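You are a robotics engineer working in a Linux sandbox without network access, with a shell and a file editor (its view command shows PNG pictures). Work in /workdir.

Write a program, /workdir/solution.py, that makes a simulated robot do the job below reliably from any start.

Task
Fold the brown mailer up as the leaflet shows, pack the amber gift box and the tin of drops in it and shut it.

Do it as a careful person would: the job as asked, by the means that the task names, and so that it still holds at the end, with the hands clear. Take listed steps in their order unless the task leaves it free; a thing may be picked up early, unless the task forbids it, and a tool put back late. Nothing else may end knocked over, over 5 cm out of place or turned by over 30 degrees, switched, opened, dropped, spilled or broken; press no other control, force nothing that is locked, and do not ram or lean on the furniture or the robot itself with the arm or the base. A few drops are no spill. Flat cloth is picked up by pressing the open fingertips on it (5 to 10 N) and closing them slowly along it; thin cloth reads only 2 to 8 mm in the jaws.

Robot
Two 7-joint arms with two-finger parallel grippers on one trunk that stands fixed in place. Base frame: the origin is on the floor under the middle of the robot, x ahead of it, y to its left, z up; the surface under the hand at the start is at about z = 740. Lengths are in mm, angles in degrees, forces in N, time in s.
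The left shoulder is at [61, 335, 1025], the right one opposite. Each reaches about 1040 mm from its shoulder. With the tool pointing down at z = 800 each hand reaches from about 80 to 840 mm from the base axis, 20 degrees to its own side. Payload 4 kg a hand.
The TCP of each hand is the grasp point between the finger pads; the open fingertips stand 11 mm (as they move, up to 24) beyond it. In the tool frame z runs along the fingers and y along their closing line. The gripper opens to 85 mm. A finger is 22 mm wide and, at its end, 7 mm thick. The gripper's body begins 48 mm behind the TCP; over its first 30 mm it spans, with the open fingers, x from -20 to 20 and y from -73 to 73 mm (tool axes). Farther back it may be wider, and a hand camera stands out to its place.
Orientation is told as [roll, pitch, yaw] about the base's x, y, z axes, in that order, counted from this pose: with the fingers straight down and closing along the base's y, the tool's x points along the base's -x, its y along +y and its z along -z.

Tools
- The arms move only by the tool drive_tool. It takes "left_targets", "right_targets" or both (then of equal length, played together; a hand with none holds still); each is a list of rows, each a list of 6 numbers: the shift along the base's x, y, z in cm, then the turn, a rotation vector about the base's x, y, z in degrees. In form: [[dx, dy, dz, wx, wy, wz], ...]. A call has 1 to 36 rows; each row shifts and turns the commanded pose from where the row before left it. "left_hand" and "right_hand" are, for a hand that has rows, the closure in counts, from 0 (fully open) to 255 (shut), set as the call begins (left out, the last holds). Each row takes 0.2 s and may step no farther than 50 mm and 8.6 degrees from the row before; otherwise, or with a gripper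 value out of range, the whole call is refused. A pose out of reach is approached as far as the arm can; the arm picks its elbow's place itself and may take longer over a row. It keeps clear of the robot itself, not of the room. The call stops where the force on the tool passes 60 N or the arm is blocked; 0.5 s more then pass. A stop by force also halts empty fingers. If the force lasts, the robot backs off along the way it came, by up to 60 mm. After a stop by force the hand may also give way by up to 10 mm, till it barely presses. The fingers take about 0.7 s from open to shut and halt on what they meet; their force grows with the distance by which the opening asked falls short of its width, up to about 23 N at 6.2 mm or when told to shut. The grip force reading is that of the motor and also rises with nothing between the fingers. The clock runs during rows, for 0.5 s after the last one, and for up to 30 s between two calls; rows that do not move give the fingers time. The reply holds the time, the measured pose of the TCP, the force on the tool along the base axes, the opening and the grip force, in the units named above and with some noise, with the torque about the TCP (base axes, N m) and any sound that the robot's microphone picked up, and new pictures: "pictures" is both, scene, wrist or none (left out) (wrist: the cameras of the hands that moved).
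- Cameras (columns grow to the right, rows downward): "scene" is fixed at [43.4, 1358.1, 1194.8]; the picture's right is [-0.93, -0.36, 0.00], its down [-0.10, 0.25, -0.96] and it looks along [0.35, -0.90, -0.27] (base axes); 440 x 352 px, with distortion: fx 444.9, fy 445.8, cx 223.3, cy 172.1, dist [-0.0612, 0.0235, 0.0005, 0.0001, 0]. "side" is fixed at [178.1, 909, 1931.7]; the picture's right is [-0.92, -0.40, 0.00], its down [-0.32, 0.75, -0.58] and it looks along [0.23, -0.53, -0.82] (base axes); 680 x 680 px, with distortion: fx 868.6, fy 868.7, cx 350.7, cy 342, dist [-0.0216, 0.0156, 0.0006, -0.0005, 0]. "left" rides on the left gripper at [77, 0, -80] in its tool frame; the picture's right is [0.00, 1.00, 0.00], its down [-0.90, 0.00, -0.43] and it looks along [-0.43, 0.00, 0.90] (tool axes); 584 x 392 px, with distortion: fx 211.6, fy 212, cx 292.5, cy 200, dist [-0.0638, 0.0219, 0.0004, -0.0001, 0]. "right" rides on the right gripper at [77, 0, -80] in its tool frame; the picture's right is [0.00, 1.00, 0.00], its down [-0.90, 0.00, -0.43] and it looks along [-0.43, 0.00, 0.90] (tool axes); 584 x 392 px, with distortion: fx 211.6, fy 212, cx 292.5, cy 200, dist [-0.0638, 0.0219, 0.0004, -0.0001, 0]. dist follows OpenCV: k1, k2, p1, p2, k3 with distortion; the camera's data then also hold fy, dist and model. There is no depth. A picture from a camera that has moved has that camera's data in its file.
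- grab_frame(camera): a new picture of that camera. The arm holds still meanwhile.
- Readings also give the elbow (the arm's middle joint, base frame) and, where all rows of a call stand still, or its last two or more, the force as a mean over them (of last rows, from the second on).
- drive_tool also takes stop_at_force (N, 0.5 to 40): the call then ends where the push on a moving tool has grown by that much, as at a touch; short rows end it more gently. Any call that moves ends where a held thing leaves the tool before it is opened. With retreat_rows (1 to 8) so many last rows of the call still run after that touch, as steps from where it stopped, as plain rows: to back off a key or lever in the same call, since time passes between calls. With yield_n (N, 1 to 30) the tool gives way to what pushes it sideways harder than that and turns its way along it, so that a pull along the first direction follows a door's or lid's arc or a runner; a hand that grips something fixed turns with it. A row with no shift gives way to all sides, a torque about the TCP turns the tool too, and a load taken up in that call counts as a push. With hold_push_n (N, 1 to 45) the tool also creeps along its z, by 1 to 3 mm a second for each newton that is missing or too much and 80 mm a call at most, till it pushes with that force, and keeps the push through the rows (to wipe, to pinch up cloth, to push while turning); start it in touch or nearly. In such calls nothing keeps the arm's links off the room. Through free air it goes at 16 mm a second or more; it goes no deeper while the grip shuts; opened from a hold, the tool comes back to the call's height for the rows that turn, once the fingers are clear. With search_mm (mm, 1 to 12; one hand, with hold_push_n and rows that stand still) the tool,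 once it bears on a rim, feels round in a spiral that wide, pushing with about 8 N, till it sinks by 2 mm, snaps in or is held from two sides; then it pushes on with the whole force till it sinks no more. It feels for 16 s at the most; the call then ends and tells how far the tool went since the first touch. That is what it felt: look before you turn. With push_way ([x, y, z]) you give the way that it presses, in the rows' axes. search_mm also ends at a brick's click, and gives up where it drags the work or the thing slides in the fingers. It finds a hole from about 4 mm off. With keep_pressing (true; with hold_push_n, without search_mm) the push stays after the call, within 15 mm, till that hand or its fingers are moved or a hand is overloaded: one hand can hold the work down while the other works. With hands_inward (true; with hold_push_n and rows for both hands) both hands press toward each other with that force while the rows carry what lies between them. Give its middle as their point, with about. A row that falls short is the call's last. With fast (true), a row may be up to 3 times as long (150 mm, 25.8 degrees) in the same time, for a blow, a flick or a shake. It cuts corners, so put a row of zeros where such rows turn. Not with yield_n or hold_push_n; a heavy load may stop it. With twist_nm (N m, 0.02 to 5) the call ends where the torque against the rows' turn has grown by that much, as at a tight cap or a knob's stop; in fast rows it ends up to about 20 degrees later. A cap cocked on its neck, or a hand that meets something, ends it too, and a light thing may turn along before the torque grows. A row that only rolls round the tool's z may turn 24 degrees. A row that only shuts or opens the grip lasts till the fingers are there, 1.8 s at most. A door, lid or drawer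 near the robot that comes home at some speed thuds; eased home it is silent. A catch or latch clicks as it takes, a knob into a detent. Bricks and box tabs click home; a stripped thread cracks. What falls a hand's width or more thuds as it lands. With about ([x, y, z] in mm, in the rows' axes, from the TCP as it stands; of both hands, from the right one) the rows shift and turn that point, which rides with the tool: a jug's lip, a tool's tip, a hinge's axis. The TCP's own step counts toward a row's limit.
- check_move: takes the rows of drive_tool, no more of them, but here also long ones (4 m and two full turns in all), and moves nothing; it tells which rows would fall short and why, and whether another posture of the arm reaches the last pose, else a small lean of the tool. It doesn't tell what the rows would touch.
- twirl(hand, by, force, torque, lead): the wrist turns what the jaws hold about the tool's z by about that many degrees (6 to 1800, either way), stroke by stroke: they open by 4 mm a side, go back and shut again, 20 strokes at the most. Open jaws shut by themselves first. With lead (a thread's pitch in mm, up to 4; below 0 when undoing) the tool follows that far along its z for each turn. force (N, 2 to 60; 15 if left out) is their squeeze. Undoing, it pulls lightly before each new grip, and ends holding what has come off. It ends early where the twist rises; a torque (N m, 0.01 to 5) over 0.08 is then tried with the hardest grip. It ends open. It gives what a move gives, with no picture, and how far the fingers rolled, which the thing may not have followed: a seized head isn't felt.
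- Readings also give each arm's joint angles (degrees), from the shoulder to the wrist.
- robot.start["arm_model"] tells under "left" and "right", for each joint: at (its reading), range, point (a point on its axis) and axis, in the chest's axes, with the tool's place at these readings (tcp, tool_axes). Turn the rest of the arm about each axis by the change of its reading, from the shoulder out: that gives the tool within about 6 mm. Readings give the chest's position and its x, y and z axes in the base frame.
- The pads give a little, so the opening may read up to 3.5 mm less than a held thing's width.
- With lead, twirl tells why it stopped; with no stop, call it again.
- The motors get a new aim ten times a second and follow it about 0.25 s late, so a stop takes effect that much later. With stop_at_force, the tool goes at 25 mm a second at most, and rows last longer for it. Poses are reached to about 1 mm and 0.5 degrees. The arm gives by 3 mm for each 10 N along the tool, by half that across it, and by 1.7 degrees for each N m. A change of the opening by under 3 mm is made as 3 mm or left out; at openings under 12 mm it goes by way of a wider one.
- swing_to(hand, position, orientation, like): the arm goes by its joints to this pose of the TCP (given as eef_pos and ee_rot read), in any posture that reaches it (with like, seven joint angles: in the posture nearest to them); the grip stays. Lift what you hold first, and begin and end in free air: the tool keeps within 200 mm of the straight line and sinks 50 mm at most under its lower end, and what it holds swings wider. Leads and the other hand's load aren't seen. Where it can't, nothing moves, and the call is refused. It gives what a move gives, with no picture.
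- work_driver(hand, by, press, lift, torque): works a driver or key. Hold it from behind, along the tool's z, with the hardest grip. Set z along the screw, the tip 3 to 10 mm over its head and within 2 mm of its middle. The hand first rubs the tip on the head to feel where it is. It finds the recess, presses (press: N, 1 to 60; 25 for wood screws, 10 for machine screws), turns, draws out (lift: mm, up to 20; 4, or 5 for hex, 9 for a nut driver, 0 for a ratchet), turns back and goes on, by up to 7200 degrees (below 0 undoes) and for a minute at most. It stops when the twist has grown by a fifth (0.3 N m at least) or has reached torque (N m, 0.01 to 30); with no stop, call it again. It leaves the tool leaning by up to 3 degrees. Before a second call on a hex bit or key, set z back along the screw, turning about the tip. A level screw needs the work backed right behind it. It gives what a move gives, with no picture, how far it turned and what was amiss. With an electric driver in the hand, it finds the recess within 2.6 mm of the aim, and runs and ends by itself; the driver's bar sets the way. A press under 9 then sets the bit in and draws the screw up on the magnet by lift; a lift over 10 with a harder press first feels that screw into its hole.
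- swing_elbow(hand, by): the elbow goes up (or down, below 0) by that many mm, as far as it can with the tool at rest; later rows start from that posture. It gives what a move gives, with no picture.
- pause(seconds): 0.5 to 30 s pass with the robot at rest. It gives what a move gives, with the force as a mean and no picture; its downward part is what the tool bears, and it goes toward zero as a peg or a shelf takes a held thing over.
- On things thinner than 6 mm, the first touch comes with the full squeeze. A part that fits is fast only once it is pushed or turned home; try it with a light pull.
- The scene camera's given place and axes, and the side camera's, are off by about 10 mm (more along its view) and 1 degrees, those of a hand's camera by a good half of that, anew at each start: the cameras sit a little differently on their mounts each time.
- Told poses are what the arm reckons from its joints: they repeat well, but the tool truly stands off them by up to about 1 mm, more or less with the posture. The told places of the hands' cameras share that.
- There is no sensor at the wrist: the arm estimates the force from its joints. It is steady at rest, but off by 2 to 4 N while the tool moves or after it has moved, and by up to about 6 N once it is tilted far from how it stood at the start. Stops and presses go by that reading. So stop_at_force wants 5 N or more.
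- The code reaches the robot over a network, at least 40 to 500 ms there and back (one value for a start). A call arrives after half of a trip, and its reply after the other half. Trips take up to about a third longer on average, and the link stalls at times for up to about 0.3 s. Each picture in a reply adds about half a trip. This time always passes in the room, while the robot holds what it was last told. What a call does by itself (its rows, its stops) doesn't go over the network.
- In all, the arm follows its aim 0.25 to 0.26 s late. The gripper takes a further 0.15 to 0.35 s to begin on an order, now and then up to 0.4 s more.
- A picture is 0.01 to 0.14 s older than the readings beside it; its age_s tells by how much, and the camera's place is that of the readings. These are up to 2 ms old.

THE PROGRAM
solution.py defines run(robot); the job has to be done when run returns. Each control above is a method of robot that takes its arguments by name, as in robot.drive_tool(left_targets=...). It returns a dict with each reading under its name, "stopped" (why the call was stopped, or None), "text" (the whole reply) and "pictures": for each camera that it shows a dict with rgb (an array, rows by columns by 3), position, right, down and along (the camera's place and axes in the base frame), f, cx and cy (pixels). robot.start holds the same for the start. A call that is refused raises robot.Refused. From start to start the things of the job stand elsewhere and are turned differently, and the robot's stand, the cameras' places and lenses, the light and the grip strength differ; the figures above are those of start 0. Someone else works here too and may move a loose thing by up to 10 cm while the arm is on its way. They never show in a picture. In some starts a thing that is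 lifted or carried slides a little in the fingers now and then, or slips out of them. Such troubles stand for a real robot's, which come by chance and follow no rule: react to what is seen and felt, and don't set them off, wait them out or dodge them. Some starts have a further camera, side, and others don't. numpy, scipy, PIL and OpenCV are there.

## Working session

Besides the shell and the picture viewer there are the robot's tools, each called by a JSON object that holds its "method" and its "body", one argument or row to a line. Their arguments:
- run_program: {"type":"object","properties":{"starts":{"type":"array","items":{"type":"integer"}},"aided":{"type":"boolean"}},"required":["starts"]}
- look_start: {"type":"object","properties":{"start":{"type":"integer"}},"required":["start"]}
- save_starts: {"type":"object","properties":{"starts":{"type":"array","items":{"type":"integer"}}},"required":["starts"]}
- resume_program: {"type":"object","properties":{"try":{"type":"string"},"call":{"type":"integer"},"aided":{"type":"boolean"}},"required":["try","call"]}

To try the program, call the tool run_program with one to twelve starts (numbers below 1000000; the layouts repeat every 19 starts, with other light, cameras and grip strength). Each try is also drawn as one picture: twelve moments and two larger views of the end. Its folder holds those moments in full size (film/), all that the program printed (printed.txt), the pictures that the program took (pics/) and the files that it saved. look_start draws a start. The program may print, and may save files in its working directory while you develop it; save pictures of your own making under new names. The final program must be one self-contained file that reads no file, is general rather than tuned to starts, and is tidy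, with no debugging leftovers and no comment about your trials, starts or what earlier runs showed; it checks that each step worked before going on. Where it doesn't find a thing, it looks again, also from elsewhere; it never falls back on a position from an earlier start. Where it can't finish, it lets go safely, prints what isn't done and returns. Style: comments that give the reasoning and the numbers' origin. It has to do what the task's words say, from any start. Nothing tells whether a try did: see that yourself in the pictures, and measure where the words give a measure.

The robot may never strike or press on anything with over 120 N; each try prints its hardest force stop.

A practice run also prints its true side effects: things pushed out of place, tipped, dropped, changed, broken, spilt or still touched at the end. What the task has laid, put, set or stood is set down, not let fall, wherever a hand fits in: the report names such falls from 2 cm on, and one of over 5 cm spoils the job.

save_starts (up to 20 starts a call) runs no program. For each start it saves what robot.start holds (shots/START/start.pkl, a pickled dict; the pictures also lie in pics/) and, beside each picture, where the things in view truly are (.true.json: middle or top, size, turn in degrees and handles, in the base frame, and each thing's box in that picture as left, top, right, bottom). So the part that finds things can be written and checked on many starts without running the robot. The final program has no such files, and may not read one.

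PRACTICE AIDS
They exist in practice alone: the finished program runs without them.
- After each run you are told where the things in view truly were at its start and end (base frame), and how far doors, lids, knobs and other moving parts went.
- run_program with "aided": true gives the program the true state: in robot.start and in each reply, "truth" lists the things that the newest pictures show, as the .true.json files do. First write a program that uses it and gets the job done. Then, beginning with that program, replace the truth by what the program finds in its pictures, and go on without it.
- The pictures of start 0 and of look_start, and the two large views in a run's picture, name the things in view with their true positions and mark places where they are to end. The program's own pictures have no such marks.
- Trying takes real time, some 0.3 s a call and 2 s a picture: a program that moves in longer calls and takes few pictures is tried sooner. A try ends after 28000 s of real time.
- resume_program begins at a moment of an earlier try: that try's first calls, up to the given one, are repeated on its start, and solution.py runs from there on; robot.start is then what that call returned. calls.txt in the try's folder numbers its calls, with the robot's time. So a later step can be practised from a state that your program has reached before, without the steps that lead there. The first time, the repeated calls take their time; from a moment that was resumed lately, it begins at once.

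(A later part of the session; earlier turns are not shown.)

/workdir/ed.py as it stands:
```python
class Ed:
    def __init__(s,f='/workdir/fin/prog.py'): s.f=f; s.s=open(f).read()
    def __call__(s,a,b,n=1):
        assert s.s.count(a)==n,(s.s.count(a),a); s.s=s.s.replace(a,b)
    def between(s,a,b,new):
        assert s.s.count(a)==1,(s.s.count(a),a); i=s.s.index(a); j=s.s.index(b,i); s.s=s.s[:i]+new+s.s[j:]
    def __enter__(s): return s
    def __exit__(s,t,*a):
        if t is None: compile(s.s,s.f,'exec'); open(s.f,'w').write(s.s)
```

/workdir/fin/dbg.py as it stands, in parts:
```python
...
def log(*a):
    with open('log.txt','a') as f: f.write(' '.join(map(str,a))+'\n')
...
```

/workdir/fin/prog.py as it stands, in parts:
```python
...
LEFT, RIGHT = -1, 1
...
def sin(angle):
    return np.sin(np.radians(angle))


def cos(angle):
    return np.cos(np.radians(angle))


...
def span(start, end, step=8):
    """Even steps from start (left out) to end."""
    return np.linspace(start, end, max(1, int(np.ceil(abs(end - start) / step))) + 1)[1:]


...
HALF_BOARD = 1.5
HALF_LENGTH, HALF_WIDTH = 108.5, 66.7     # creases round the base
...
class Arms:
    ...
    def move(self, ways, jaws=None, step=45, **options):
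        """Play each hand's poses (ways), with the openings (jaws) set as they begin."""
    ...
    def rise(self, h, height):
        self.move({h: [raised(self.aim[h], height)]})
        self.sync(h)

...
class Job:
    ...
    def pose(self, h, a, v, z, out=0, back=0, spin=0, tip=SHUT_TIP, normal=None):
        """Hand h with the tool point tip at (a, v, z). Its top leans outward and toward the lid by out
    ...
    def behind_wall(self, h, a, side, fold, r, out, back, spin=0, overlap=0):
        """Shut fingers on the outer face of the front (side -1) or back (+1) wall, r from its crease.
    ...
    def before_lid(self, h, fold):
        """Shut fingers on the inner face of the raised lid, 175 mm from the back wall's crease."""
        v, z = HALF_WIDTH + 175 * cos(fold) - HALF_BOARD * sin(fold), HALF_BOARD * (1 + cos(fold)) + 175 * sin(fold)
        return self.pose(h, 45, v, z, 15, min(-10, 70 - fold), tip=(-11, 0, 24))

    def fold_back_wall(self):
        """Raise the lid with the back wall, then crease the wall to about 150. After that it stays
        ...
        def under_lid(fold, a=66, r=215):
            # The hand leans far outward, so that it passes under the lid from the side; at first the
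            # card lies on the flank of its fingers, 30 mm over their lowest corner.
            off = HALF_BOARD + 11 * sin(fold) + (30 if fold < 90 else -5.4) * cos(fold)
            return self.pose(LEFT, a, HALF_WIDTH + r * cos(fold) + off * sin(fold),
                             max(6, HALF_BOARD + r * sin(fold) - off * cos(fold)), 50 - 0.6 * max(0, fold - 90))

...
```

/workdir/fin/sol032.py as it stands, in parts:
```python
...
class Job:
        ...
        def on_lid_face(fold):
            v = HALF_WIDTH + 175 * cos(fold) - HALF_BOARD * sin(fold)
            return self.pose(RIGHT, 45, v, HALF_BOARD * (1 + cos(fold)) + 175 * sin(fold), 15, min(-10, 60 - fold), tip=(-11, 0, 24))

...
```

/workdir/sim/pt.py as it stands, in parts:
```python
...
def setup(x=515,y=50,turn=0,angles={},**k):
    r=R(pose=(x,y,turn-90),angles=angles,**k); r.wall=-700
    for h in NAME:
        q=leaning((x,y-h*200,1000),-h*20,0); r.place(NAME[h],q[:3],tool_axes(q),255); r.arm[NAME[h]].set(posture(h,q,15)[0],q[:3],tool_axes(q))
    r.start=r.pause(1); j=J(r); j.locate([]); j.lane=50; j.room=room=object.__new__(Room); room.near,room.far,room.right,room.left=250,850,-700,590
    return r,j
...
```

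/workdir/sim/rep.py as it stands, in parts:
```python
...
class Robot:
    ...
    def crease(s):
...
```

```bash
cd /workdir; python3 - <<'E'
from ed import Ed
with Ed() as e:
    e.between("    def before_lid(self, h, fold):","    def fold_back_wall(self):",'''    def before_lid(self, h, a, fold, r, out, back):
        """Shut fingers on the inner face of the raised lid, r from the back wall's crease."""
        v, z = HALF_WIDTH + r * cos(fold) - HALF_BOARD * sin(fold), HALF_BOARD * (1 + cos(fold)) + r * sin(fold)
        return self.pose(h, a, v, z, out, back, tip=(-11, 0, 24))

''')
    e('''            return self.behind_wall(LEFT, 40, 1, fold, r, 10, 12)
''','''            return self.behind_wall(LEFT, 40, 1, fold, r, 10, 12)

        def before_wing(fold, a=112):
            return self.before_lid(LEFT, a, fold, 160, 45, 0)
''')
    e.between("                   + [under_lid(f) for f in span(135, 76, 12)]","        arms.rise(RIGHT, 60)\n        self.mailer.fold.update({'back': 74",'''                   + [under_lid(f) for f in span(135, 76, 12)] + [under_lid(74, 200)]})
        # Leave it leaning back. Pushed from upright, the loose mailer would slide away instead of rocking.
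        arms.move({LEFT: [before_wing(114, 210)] + [before_wing(f) for f in (114, *span(114, 74), 95)]
                   + [before_wing(95, 210), self.pose(LEFT, 260, 60, 170, 15, spin=20)]})
''')
    e('''        def on_wall(fold):
            out, back''','''        def on_lid_face(fold):
            return self.before_lid(RIGHT, 45, fold, 175, 15, min(-10, 60 - fold))

        def on_wall(fold):
            out, back''')
    e("self.before_lid(RIGHT, f) for f in span(110, 52)","on_lid_face(f) for f in span(116, 52)")
    e("self.before_lid(RIGHT, f) for f in span(56, 100)","on_lid_face(f) for f in span(56, 100)")
E
cd sim; python3 kt.py 4 0 8 11 15 | cut -c1-150; python3 ks.py 440 45 3 back | tail -5;  python3 ks.py 375 45 -3 back | tail -5; python3 ks.py 490 45 0 front | tail;  python3 ks.py 525 80 0 front | tail
cat > f1.py <<'E'
from pt import *
Job.lay_square=Job.stand_ready=lambda *a:None
r,j=setup(425,45,0); j.fold_back_wall()
E
python3 f1.py | cut -c1-200
```

```text
== 0 [180, 765, -545] [12, 40, 144, 225] calls 95
   drag:956  !! l j4=140 sw-8..-2
   fold_front_wall:1083<fold_until:754  !! l j4=139 sw44..45
== 8 [252, 842, -540] [13, 64, 167, 248] calls 110
   fold_front_wall:1083<fold_until:754  !! l j4=140 sw44..46
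== 11 [185, 745, -740] [13, 42, 142, 223] calls 95
   fold_front_wall:1083<fold_until:754  !! l j4=140 sw44..45
== 15 [340, 930, -750] [12, 42, 142, 223] calls 95
   fold_front_wall:1083<fold_until:754  !! l j4=139 sw44..45
fold_back_wall:1036                  l sw  63..  73 j7=175         y 425 
fold_back_wall:1037                  l sw  73..  73 j7=174         y 381 
fold_back_wall:1038                  l sw  73..  72 j7=172         y 373 
fold_back_wall:1042                  l sw  71..  30 j7=168         y 210 
fold_back_wall:1047                  l sw  40..  70 j7=165         y 138 
fold_back_wall:1037                  l sw  72..  72 j7=174         y 351 
fold_back_wall:1038                  l sw  72..  72 j7=172         y 351 
fold_back_wall:1042                  l sw  71..  29 j7=168         y 220 
fold_back_wall:1047                  l sw  38..  70 j7=168         y 132 
fold_back_wall:1050                  l sw  69..  40 j7=167         y 387 
== front
fold_front_wall:1078                 l sw  41..  41 j4=138         y  90 
fold_front_wall:1083                 l sw  44..  44 j4=141         y  90 
fold_front_wall:1089                 l sw  44..  43 j4=138         y 108 
== front
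fold_front_wall:1078                 l sw  41..  41 j4=140         y 125 
fold_front_wall:1083                 l sw  44..  45 j4=144         y 125 
fold_front_wall:1089                 l sw  45..  43 j4=139         y 143 
lift_lid:1001 425,45,0  | L:padp~table:3 L:padm~table:4
lift_lid:1002 425,45,0  | L:padp~table:8 L:padm~table:8 L:padp~Lw:7 L:padm~Lw:5
lift_lid:1003 422,44,0 lid=7 | L:padp~Lw:11 L:padm~Lw:13
lift_lid:1001 423,44,0  | L:padp~table:3 L:padm~table:4
lift_lid:1002 423,44,0  | L:padp~table:8 L:padm~table:7 L:padp~Lw:9 L:padm~Lw:6
lift_lid:1003 423,44,0 lid=10 | L:padp~table:1 L:padp~Lw:9 L:padm~Lw:7
lift_lid:1001 423,45,0  | L:padp~table:3 L:padm~table:4
lift_lid:1002 423,45,0  | L:padp~table:53 L:padm~table:54 L:padp~Lw:7 L:padm~Lw:5
lift_lid:1003 423,45,0  | L:padp~Lw:10 L:padm~Lw:7
fold_back_wall:1036 424,45,0  |  !! l j7=175 sw63..75
fold_back_wall:1037 424,44,-0  | L:padm~tuck:3 L:followm~tuck:5 L:padp~table:1 !! l j7=174 sw74..75
fold_back_wall:1038 424,44,-1 lid=27 | L:padm~tuck:4 L:followm~tuck:11 L:padp~tuck:2 !! l j7=172 sw68..74
rise:529 424,44,-1  | L:followm~tuck:1
hold_down:621 424,44,-1  | L:followm~tuck:0
hold_down:622 424,44,-1  | L:followm~tuck:0
press_down:525 424,44,-1  | L:followm~tuck:0
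fold_back_wall:1042 423,44,-1  | L:padm~tuck:2 L:padp~tuck:1
```

```bash
cd /workdir; ./mkd 0
```

```text
(no output)
```

{"method": "run_program", "body": {
  "starts": [38,53],
  "aided": true
}}

```text
start 38: the program ran to its end; ended at 345 s after 137 calls; force stops 0; side effects: none; picture: runs/036_start38/film.png
truly, at the start (base frame, mm): brown mailer middle [480.0, 166.0, 741.0], turned -58.0 degrees; amber gift box middle [483.0, 561.0, 751.0], turned 50.0 degrees; brown mailer inside top [483.0, 168.0, 743.0], turned -58.0 degrees; tin of drops middle [533.0, -177.0, 750.0], turned 60.0 degrees; brown mailer right front ear middle [467.0, -1.0, 741.0], turned to -0.0 degrees (shut 90.0, open 0.0); brown mailer front wall middle [395.0, 113.0, 741.0], turned to 0.0 degrees (shut 90.0, open 0.0); brown mailer right outer wall middle [555.0, 45.0, 741.0], turned to 0.0 degrees (shut 90.0, open 0.0); brown mailer right wall top middle [575.0, 13.0, 741.0], turned to 0.0 degrees (shut 90.0, open 0.0); brown mailer right inner wall middle [595.0, -18.0, 741.0], turned to 0.0 degrees (shut 90.0, open 0.0); brown mailer left front ear middle [324.0, 228.0, 741.0], turned to -0.0 degrees (shut 90.0, open 0.0); brown mailer left back ear middle [493.0, 333.0, 741.0], turned to 0.0 degrees (shut 90.0, open 0.0); brown mailer left inner wall middle [365.0, 350.0, 741.0], turned to 0.0 degrees (shut 90.0, open 0.0); brown mailer right back ear middle [636.0, 104.0, 741.0], turned to 0.0 degrees (shut 90.0, open 0.0); brown mailer left outer wall middle [405.0, 287.0, 741.0], turned to 0.0 degrees (shut 90.0, open 0.0); brown mailer back wall middle [565.0, 219.0, 741.0], turned to -0.0 degrees (shut 90.0, open 0.0); brown mailer left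 wall top middle [385.0, 318.0, 741.0], turned to 0.0 degrees (shut 90.0, open 0.0)
truly, at the end (base frame, mm): brown mailer middle [580.0, 31.0, 742.0], turned -70.0 degrees; amber gift box middle [483.0, 561.0, 751.0], turned 50.0 degrees; brown mailer inside top [584.0, 32.0, 743.0], turned -70.0 degrees; tin of drops middle [550.0, -386.0, 750.0], turned 61.0 degrees; brown mailer left lid wing middle [622.0, 178.0, 873.0], turned to 0.0 degrees (shut 90.0, open 0.0); brown mailer tuck flap middle [673.0, 66.0, 967.0], turned to 0.9 degrees (shut 90.0, open 0.0); brown mailer right lid wing middle [708.0, -52.0, 873.0], turned to 0.0 degrees (shut 90.0, open 0.0); brown mailer lid middle [665.0, 63.0, 872.0], turned to 10.6 degrees (shut 90.0, open 0.0); brown mailer left back ear middle [612.0, 186.0, 771.0], turned to -16.6 degrees (shut 90.0, open 0.0); brown mailer right front ear middle [535.0, -130.0, 742.0], turned to 0.6 degrees (shut 90.0, open 0.0); brown mailer left inner wall middle [504.0, 234.0, 742.0], turned to 0.0 degrees (shut 90.0, open 0.0); brown mailer left wall top middle [517.0, 200.0, 742.0], turned to -0.0 degrees (shut 90.0, open 0.0); brown mailer left outer wall middle [530.0, 164.0, 742.0], turned to 0.1 degrees (shut 90.0, open 0.0); brown mailer right outer wall middle [630.0, -102.0, 742.0], turned to 0.2 degrees (shut 90.0, open 0.0); brown mailer right wall top middle [643.0, -137.0, 742.0], turned to 0.0 degrees (shut 90.0, open 0.0); brown mailer right inner wall middle [656.0, -172.0, 742.0], turned to 0.0 degrees (shut 90.0, open 0.0)
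truly, parts that move: brown mailer right front ear turns from 90 (shut) to 0 (open) degrees: -0 at the start, -0 to 1.3 on the way, 0.6 at the end; brown mailer front wall turns from 90 (shut) to 0 (open) degrees: 0 at the start, 0 to 0.1 on the way, 0.1 at the end; brown mailer right outer wall turns from 90 (shut) to 0 (open) degrees: 0 at the start, -0.8 to 0.4 on the way, 0.2 at the end; brown mailer right wall top turns from 90 (shut) to 0 (open) degrees: 0 at the start, -0.5 to 0.2 on the way, 0 at the end; brown mailer right inner wall turns from 90 (shut) to 0 (open) degrees: 0 at the start, 0 to 0.6 on the way, 0 at the end; brown mailer left front ear turns from 90 (shut) to 0 (open) degrees: -0 at the start, -0 to 0.1 on the way, 0.1 at the end; brown mailer left back ear turns from 90 (shut) to 0 (open) degrees: 0 at the start, -51.9 to 0.1 on the way, -16.6 at the end; brown mailer left inner wall turns from 90 (shut) to 0 (open) degrees: 0 at the start, 0 to 0.2 on the way, 0 at the end
Stopped: folding the front wall did not work.

start 53: the program ran to its end; ended at 368 s after 160 calls; force stops 0; side effects: none; picture: runs/036_start53/film.png
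truly, at the start (base frame, mm): brown mailer middle [542.0, -123.0, 741.0], turned -150.0 degrees; amber gift box middle [596.0, 133.0, 751.0], turned -109.0 degrees; brown mailer inside top [544.0, -127.0, 743.0], turned -150.0 degrees; tin of drops middle [598.0, -536.0, 750.0], turned 175.0 degrees; brown mailer left front ear middle [610.0, 30.0, 741.0], turned to -0.0 degrees (shut 90.0, open 0.0); brown mailer front wall middle [492.0, -36.0, 741.0], turned to 0.0 degrees (shut 90.0, open 0.0); brown mailer left outer wall middle [666.0, -52.0, 741.0], turned to 0.0 degrees (shut 90.0, open 0.0); brown mailer left wall top middle [698.0, -34.0, 741.0], turned to 0.0 degrees (shut 90.0, open 0.0); brown mailer right lid wing middle [535.0, -358.0, 741.0], turned to 0.0 degrees (shut 90.0, open 0.0); brown mailer left inner wall middle [730.0, -16.0, 741.0], turned to 0.0 degrees (shut 90.0, open 0.0); brown mailer right back ear middle [474.0, -276.0, 741.0], turned to 0.0 degrees (shut 90.0, open 0.0); brown mailer right front ear middle [376.0, -104.0, 741.0], turned to -0.0 degrees (shut 90.0, open 0.0); brown mailer lid middle [641.0, -296.0, 741.0], turned to 0.0 degrees (shut 90.0, open 0.0); brown mailer tuck flap middle [688.0, -379.0, 741.0], turned to -0.0 degrees (shut 90.0, open 0.0); brown mailer right wall top middle [386.0, -213.0, 741.0], turned to 0.0 degrees (shut 90.0, open 0.0); brown mailer back wall middle [592.0, -211.0, 741.0], turned to -0.0 degrees (shut 90.0, open 0.0)
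truly, at the end (base frame, mm): brown mailer middle [582.0, 25.0, 742.0], turned -71.0 degrees; amber gift box middle [600.0, 476.0, 751.0], turned -109.0 degrees; brown mailer inside top [586.0, 26.0, 743.0], turned -71.0 degrees; tin of drops middle [598.0, -536.0, 750.0], turned 175.0 degrees; brown mailer left lid wing middle [623.0, 169.0, 874.0], turned to -0.3 degrees (shut 90.0, open 0.0); brown mailer tuck flap middle [668.0, 55.0, 968.0], turned to 0.9 degrees (shut 90.0, open 0.0); brown mailer right lid wing middle [704.0, -62.0, 874.0], turned to 0.1 degrees (shut 90.0, open 0.0); brown mailer lid middle [663.0, 53.0, 873.0], turned to 9.9 degrees (shut 90.0, open 0.0); brown mailer left back ear middle [617.0, 178.0, 771.0], turned to -20.0 degrees (shut 90.0, open 0.0); brown mailer right front ear middle [533.0, -135.0, 742.0], turned to 0.8 degrees (shut 90.0, open 0.0); brown mailer left inner wall middle [510.0, 229.0, 742.0], turned to 0.1 degrees (shut 90.0, open 0.0); brown mailer left wall top middle [523.0, 194.0, 742.0], turned to -0.1 degrees (shut 90.0, open 0.0); brown mailer left outer wall middle [535.0, 159.0, 742.0], turned to 0.0 degrees (shut 90.0, open 0.0); brown mailer right outer wall middle [629.0, -110.0, 742.0], turned to 0.3 degrees (shut 90.0, open 0.0); brown mailer right wall top middle [642.0, -145.0, 742.0], turned to -0.0 degrees (shut 90.0, open 0.0); brown mailer right inner wall middle [654.0, -180.0, 742.0], turned to 0.1 degrees (shut 90.0, open 0.0)
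truly, parts that move: brown mailer left front ear turns from 90 (shut) to 0 (open) degrees: -0 at the start, -0 to 0.1 on the way, 0.1 at the end; brown mailer front wall turns from 90 (shut) to 0 (open) degrees: 0 at the start, 0 to 0.2 on the way, 0.2 at the end; brown mailer left outer wall turns from 90 (shut) to 0 (open) degrees: 0 at the start, -0.2 to 0.1 on the way, 0 at the end; brown mailer left wall top turns from 90 (shut) to 0 (open) degrees: 0 at the start, -0.1 to 0 on the way, -0.1 at the end; brown mailer right lid wing turns from 90 (shut) to 0 (open) degrees: 0 at the start, 0 to 0.2 on the way, 0.1 at the end; brown mailer left inner wall turns from 90 (shut) to 0 (open) degrees: 0 at the start, 0 to 0.2 on the way, 0.1 at the end; brown mailer right back ear turns from 90 (shut) to 0 (open) degrees: 0 at the start, -58.8 to 0.1 on the way, -20.2 at the end; brown mailer right front ear turns from 90 (shut) to 0 (open) degrees: -0 at the start, -0 to 1.3 on the way, 0.8 at the end
Stopped: folding the front wall did not work.
```

```bash
cd /workdir; cat > sm <<'E'
#!/bin/bash
# sm glob from-step [to-step]: what changed
for d in /workdir/runs/$1; do echo "== $d"; sed -n "/=== step ${2:-0}/,/=== step ${3:-99}/p" $d/log.txt | grep -E "SEE|=[-0-9]|@|PRINT|STOP|REFUSED|reach|===|HEARD|INSIDE|Error|[LR][4-9][0-9] " | sed 's/cpu.*//; s/ w[-0-9.]*\/[-0-9.]*//; s/   SEE True/  /' | cut -c1-140; done
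E
chmod +x sm; ./sm '036_*' 2 3
```

```text
== /workdir/runs/036_start38
=== step 2 front and back walls call 31
38 [90] lift_lid:1003  lid=7 R31
   [-0.4 -1.  -0.5] ?B=1(-0) 
   [-1.1 -1.  -0.4] ?B=1(-0) 
48 [112] lift_lid:1003 @416,47,2 lid=10 R31
   [-0.1 -0.7 -0.2] ?B=3(1) 
53 [121] fold_back_wall:1037 @418,47,0  R31
54 [126] fold_back_wall:1038  B=20 R29
59 [137] fold_back_wall:1042  lid=26 R36
60 [140] fold_back_wall:1045  B=142 lid=14 LBe=-7 RBe=-7 L28 R36
61 [148] fold_back_wall:1046/pause  B=155 LBe=-52 RBe=-52 L10 R36
62 [152] fold_back_wall:1047  B=94 LBe=-23 RBe=-23 R36
63 [158] fold_back_wall:1050  B=76 R35
64 [159] fold_back_wall:1052  lid=10 
   [-0.1 -1.6  0.1] ?B=77(76) 
70 [171] drag:956 @500,46,0 LBe=-20 RBe=-20 R11
   [-0.2 -1.4 -0.3] 
76 [188] fold_front_wall:1080 @536,33,8 B=69 LBe=-15 RBe=-11 
78 [192] fold_front_wall:1084 @540,32,9  
79 [195] hold_down:621  B=74 RBe=-17 
   [-1.  -2.4  0. ] ?F=25(0) LFe=-9(0) Lw=-9(0) 
91 [226] drag:956 @520,46,2  L11 R11
   [-0.4 -1.4 -0.2] F=22(0) LFe=-8(0) Lw=-5(0) 
97 [243] fold_front_wall:1080 @553,35,11 B=69 RBe=-11 
99 [248] fold_front_wall:1084 @559,34,13 B=74 RBe=-17 
   [-0.9 -1.9 -0.3] ?F=31(0) LFe=-9(0) Lw=-6(0) 
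112 [282] drag:956 @532,45,5 RBe=-20 R9
   [-0.5 -1.5  0.3] F=20(0) LFe=-8(0) RFe=-6(1) 
118 [292] drag:956 @519,47,3  L10
   [-0.5 -2.  -0.4] F=21(0) LFe=-7(0) 
123 [302] fold_front_wall:1078/swing  B=77 
124 [308] fold_front_wall:1080 @579,31,20 B=70 RBe=-13 
128 [318] hold_down:622  B=74 RBe=-16 R12
   [-0.4 -0.7  0.5] ?F=34(0) LFe=-12(0) Lw=-8(0) RFe=-4(1) 
PRINT Stopped: folding the front wall did not work.
== /workdir/runs/036_start53
=== step 2 front and back walls call 42
49 [109] lift_lid:1003  lid=7 R32
   [-2.6  1.3  0.2] ?B=2(-0) 
53 [114] lift_lid:1002 @445,47,0  L17 R31
   [-2.5  1.2 -0.4] ?B=3(-0) 
59 [128] lift_lid:1003  lid=10 R31
   [-2.4  1.2  0.1] ?B=4(2) 
64 [137] fold_back_wall:1037  B=3 R29
65 [142] fold_back_wall:1038 @447,47,-2 B=20 R30
70 [153] fold_back_wall:1042  lid=24 R35
71 [155] fold_back_wall:1045  B=142 lid=14 LBe=-8 RBe=-8 L34 R37
72 [163] fold_back_wall:1046/pause  B=157 LBe=-59 RBe=-59 L11 R38
73 [168] fold_back_wall:1047  B=96 LBe=-27 RBe=-27 R36
74 [173] fold_back_wall:1050  B=78 R35
75 [174] fold_back_wall:1052  lid=9 
   [-0.8 -0.3 -0.2] ?B=78(78) 
81 [184] drag:956 @507,46,-1 LBe=-24 L13 R11
   [-2.3 -1.  -0.3] 
87 [200] fold_front_wall:1080 @568,24,15 B=70 LBe=-17 RBe=-13 
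89 [204] fold_front_wall:1084  B=74 
90 [206] hold_down:621  RBe=-16 
92 [209] hold_down:623  RBe=-18 R37
   [-1.9  0.3 -0.4] ?F=25(0) LFe=-9(0) 
102 [236] drag:956 @534,43,6 LBe=-20 RBe=-22 L11
   [-0.3 -0.6 -0.3] F=18(0) LFe=-9(0) 
108 [245] drag:956 @519,47,2  L11
   [-0.4 -0.7  0.1] F=19(0) LFe=-8(0) 
113 [255] fold_front_wall:1078/swing  B=78 
114 [261] fold_front_wall:1080 @565,32,15 B=70 LBe=-17 RBe=-12 
116 [265] fold_front_wall:1084 @572,30,17 B=73 
117 [267] hold_down:621  RBe=-16 
123 [285] fold_front_wall:1092  B=76 RBe=-19 
   [-1.8 -0.5  0.2] ?F=31(0) LFe=-13(0) 
129 [297] drag:956 @541,44,8 LBe=-20 RBe=-23 L11
   [-1.4 -0.7  0.6] F=19(0) LFe=-12(0) 
135 [306] drag:956 @528,47,5  L11
   [-1.  -0.4 -0.3] F=18(0) LFe=-11(0) RFe=-4(1) 
141 [315] drag:956 @521,43,2  L14
   [-1.  -0.6  0.1] F=19(0) LFe=-10(0) RFe=-5(1) 
147 [333] fold_front_wall:1080 @582,25,19 B=70 LBe=-17 RBe=-14 
149 [338] fold_front_wall:1084  B=73 
150 [340] hold_down:621  RBe=-16 
151 [341] hold_down:622  B=76 LBe=-20 RBe=-20 R14
   [-2.2 -0.4  0.5] ?F=33(0) LFe=-11(0) 
PRINT Stopped: folding the front wall did not work.
```

```bash
cd /workdir; ./sm '032_start4[09]' 3 5 | cut -c1-120
```

```text
== /workdir/runs/032_start40
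=== step 3 ears call 135
144 [338] fold_ears:1086  B=76 LBe=82 R31
148 [361] fold_ears:1086  F=79 LFe=82 R31
   [ 0.1 -0.8 -0.3] ?LFe=87(82) ?LBe=82(82) 
159 [395] fold_ears:1086  RBe=82 L30
163 [417] fold_ears:1086  RFe=83 L32
   [-0.3 -0.9 -0.4] ?RFe=87(83) ?RBe=82(82) 
=== step 4 side walls call 165
171 [439] fold_side:1121  F=82 
174 [442] fold_side:1125  Lo=9 Lt=5 Li=4 R14
175 [445] fold_side:1126  LFe=88 LBe=88 Lo=84 R14
176 [446] fold_side:1128  F=89 R11
177 [448] fold_side:1130  LFe=85 Lt=1 Li=1 R11
178 [451] fold_side:1135  B=86 LBe=82 R11
181 [464] fold_side:1140  LFe=89 LBe=89 Lt=5 Li=4 R10
182 [465] fold_side:1141  Lo=78 R11
183 [466] fold_side:1142  Lo=88 R11
184 [468] fold_side:1146  Lt=14 Li=12 R11
185 [468] fold_side:1146  Lt=31 R11
186 [469] fold_side:1146  Lt=58 R10
187 [470] fold_side:1146  Lt=80 R11
188 [471] fold_side:1146  Lt=91 Li=21 R11
189 [472] fold_side:1146  Li=33 R11
190 [473] fold_side:1148  Lt=98 Li=47 R10
191 [475] fold_side:1149  Li=58  STOP stopped in row 3 (left hand): the held thing left the tool; the commanded pose is 
193 [478] fold_side:1150  Lt=88 Li=77 R10
194 [479] fold_side:1152  Lt=71 Li=109 R10
195 [481] fold_side:1155  Lt=79 Li=101 R10
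198 [486] fold_side:1160  Lt=94 Li=86 L25 R9 HEARD click, click
   [-1.  -0.7  0.1] 
211 [516] fold_side:1123 @538,40,-1  
213 [518] fold_side:1125  Ro=8 Rt=4 Ri=4 L15
214 [521] fold_side:1126  RFe=89 RBe=89 Ro=83 L15
216 [524] fold_side:1130  RFe=84 Rt=1 Ri=1 L9
218 [534] fold_side:1140  RFe=89 Rt=5 Ri=4 
219 [535] fold_side:1141  Ro=78 L9
220 [536] fold_side:1142  Ro=88 L9
221 [537] fold_side:1146  Rt=13 Ri=11 L9
222 [538] fold_side:1146  Rt=30 Ri=14 
223 [539] fold_side:1146  Rt=58 
224 [540] fold_side:1146  Rt=81 L9
225 [541] fold_side:1146  Rt=99 
226 [542] fold_side:1146  Ri=25 L9
227 [543] fold_side:1148 @535,40,-1 Ri=43 
228 [544] fold_side:1149  Ri=58 
229 [546] fold_side:1150  Rt=89 Ri=75 L9
230 [548] fold_side:1152  Rt=70 Ri=110 
231 [550] fold_side:1155  Rt=79 Ri=100 
234 [554] fold_side:1160  Rt=91 Ri=89 R22 HEARD click, click
   [-0.2 -0.7  0.3] 
=== step 5 packing the gift box call 240
== /workdir/runs/032_start49
=== step 3 ears call 101
110 [319] fold_ears:1086  LBe=82 R32
114 [344] fold_ears:1086  F=81 LFe=82 R31
   [-0.8  1.9 -0. ] ?LFe=87(82) ?LBe=88(82) 
125 [382] fold_ears:1086  RBe=82 L31
129 [406] fold_ears:1086 @544,37,4 RFe=84 L31
   [ 1.5  2.3 -0. ] LFe=87(82) LBe=88(82) ?RFe=87(84) ?RBe=89(82) Rw=5(-1) 
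=== step 4 side walls call 131
138 [432] fold_side:1123 @549,37,4  
140 [435] fold_side:1125  Lo=8 Lt=4 Li=4 R15
141 [438] fold_side:1126  LFe=88 LBe=87 Lo=82 Lt=8 Li=7 R15
142 [440] fold_side:1128 @546,37,4 F=89 R13
143 [442] fold_side:1130  LFe=85 Lt=1 Li=1 R12
144 [446] fold_side:1135  B=87 LBe=82 R11
147 [460] fold_side:1140  LFe=89 LBe=89 Lo=85 Lt=5 Li=4 R11
148 [462] fold_side:1141  Lo=77 R11
149 [464] fold_side:1142  Lo=88 R11
150 [465] fold_side:1146  Lo=90 Lt=12 Li=10 R11
151 [467] fold_side:1146  Lt=29 Li=14 R11
152 [468] fold_side:1146  Lt=58 R11
153 [470] fold_side:1146  Lt=80 Li=11 R11
154 [471] fold_side:1146  Lt=94 Li=18 R11
155 [472] fold_side:1146  Lt=97 Li=30 R11
156 [474] fold_side:1148  Li=46 R11
157 [475] fold_side:1149  Li=59 R11
158 [477] fold_side:1150  Lt=86 Li=80 R11
159 [479] fold_side:1152  Lt=71 Li=109 R11
160 [482] fold_side:1155  Lt=79 Li=100 R11
163 [488] fold_side:1160  Lt=90 Li=90 L25 R10 HEARD click, click
   [1.9 0.4 0.2] 
176 [522] fold_side:1123 @551,39,4  
178 [526] fold_side:1125  Ro=9 Rt=5 Ri=4 L18
179 [529] fold_side:1126  RFe=89 RBe=89 Ro=84 L18
181 [532] fold_side:1130  lid=7 RFe=85 Rt=1 Ri=1 L14
183 [543] fold_side:1140  RFe=89 Rt=5 Ri=4 L13
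184 [544] fold_side:1141  Ro=79 L11
185 [547] fold_side:1142  Ro=89 L12
186 [548] fold_side:1146  Rt=14 Ri=12 L12
187 [550] fold_side:1146  Rt=31 L12
188 [551] fold_side:1146  Rt=58 L12
189 [552] fold_side:1146  Rt=80 L12
190 [554] fold_side:1146  Rt=99 L12
191 [555] fold_side:1146  Ri=24 L12
192 [557] fold_side:1148  Ri=44 L12
193 [558] fold_side:1149  Ri=56  STOP stopped in row 3 (right hand): the held thing left the tool; the commanded pose is
195 [561] fold_side:1150  Rt=92 Ri=72 
196 [563] fold_side:1152  Rt=72 Ri=108 L10
197 [566] fold_side:1155  Rt=80 Ri=100 L10
199 [570] fold_side:1157   L10 HEARD click, click
200 [572] fold_side:1160  Rt=91 Ri=88 L10 R22
   [1.2 0.5 0.1] 
212 [598] slide:1198 @520,44,0  
213 [600] free_front:1186  B=89 
   [1.1 0.3 0.1] 
=== step 5 packing the gift box call 215
```

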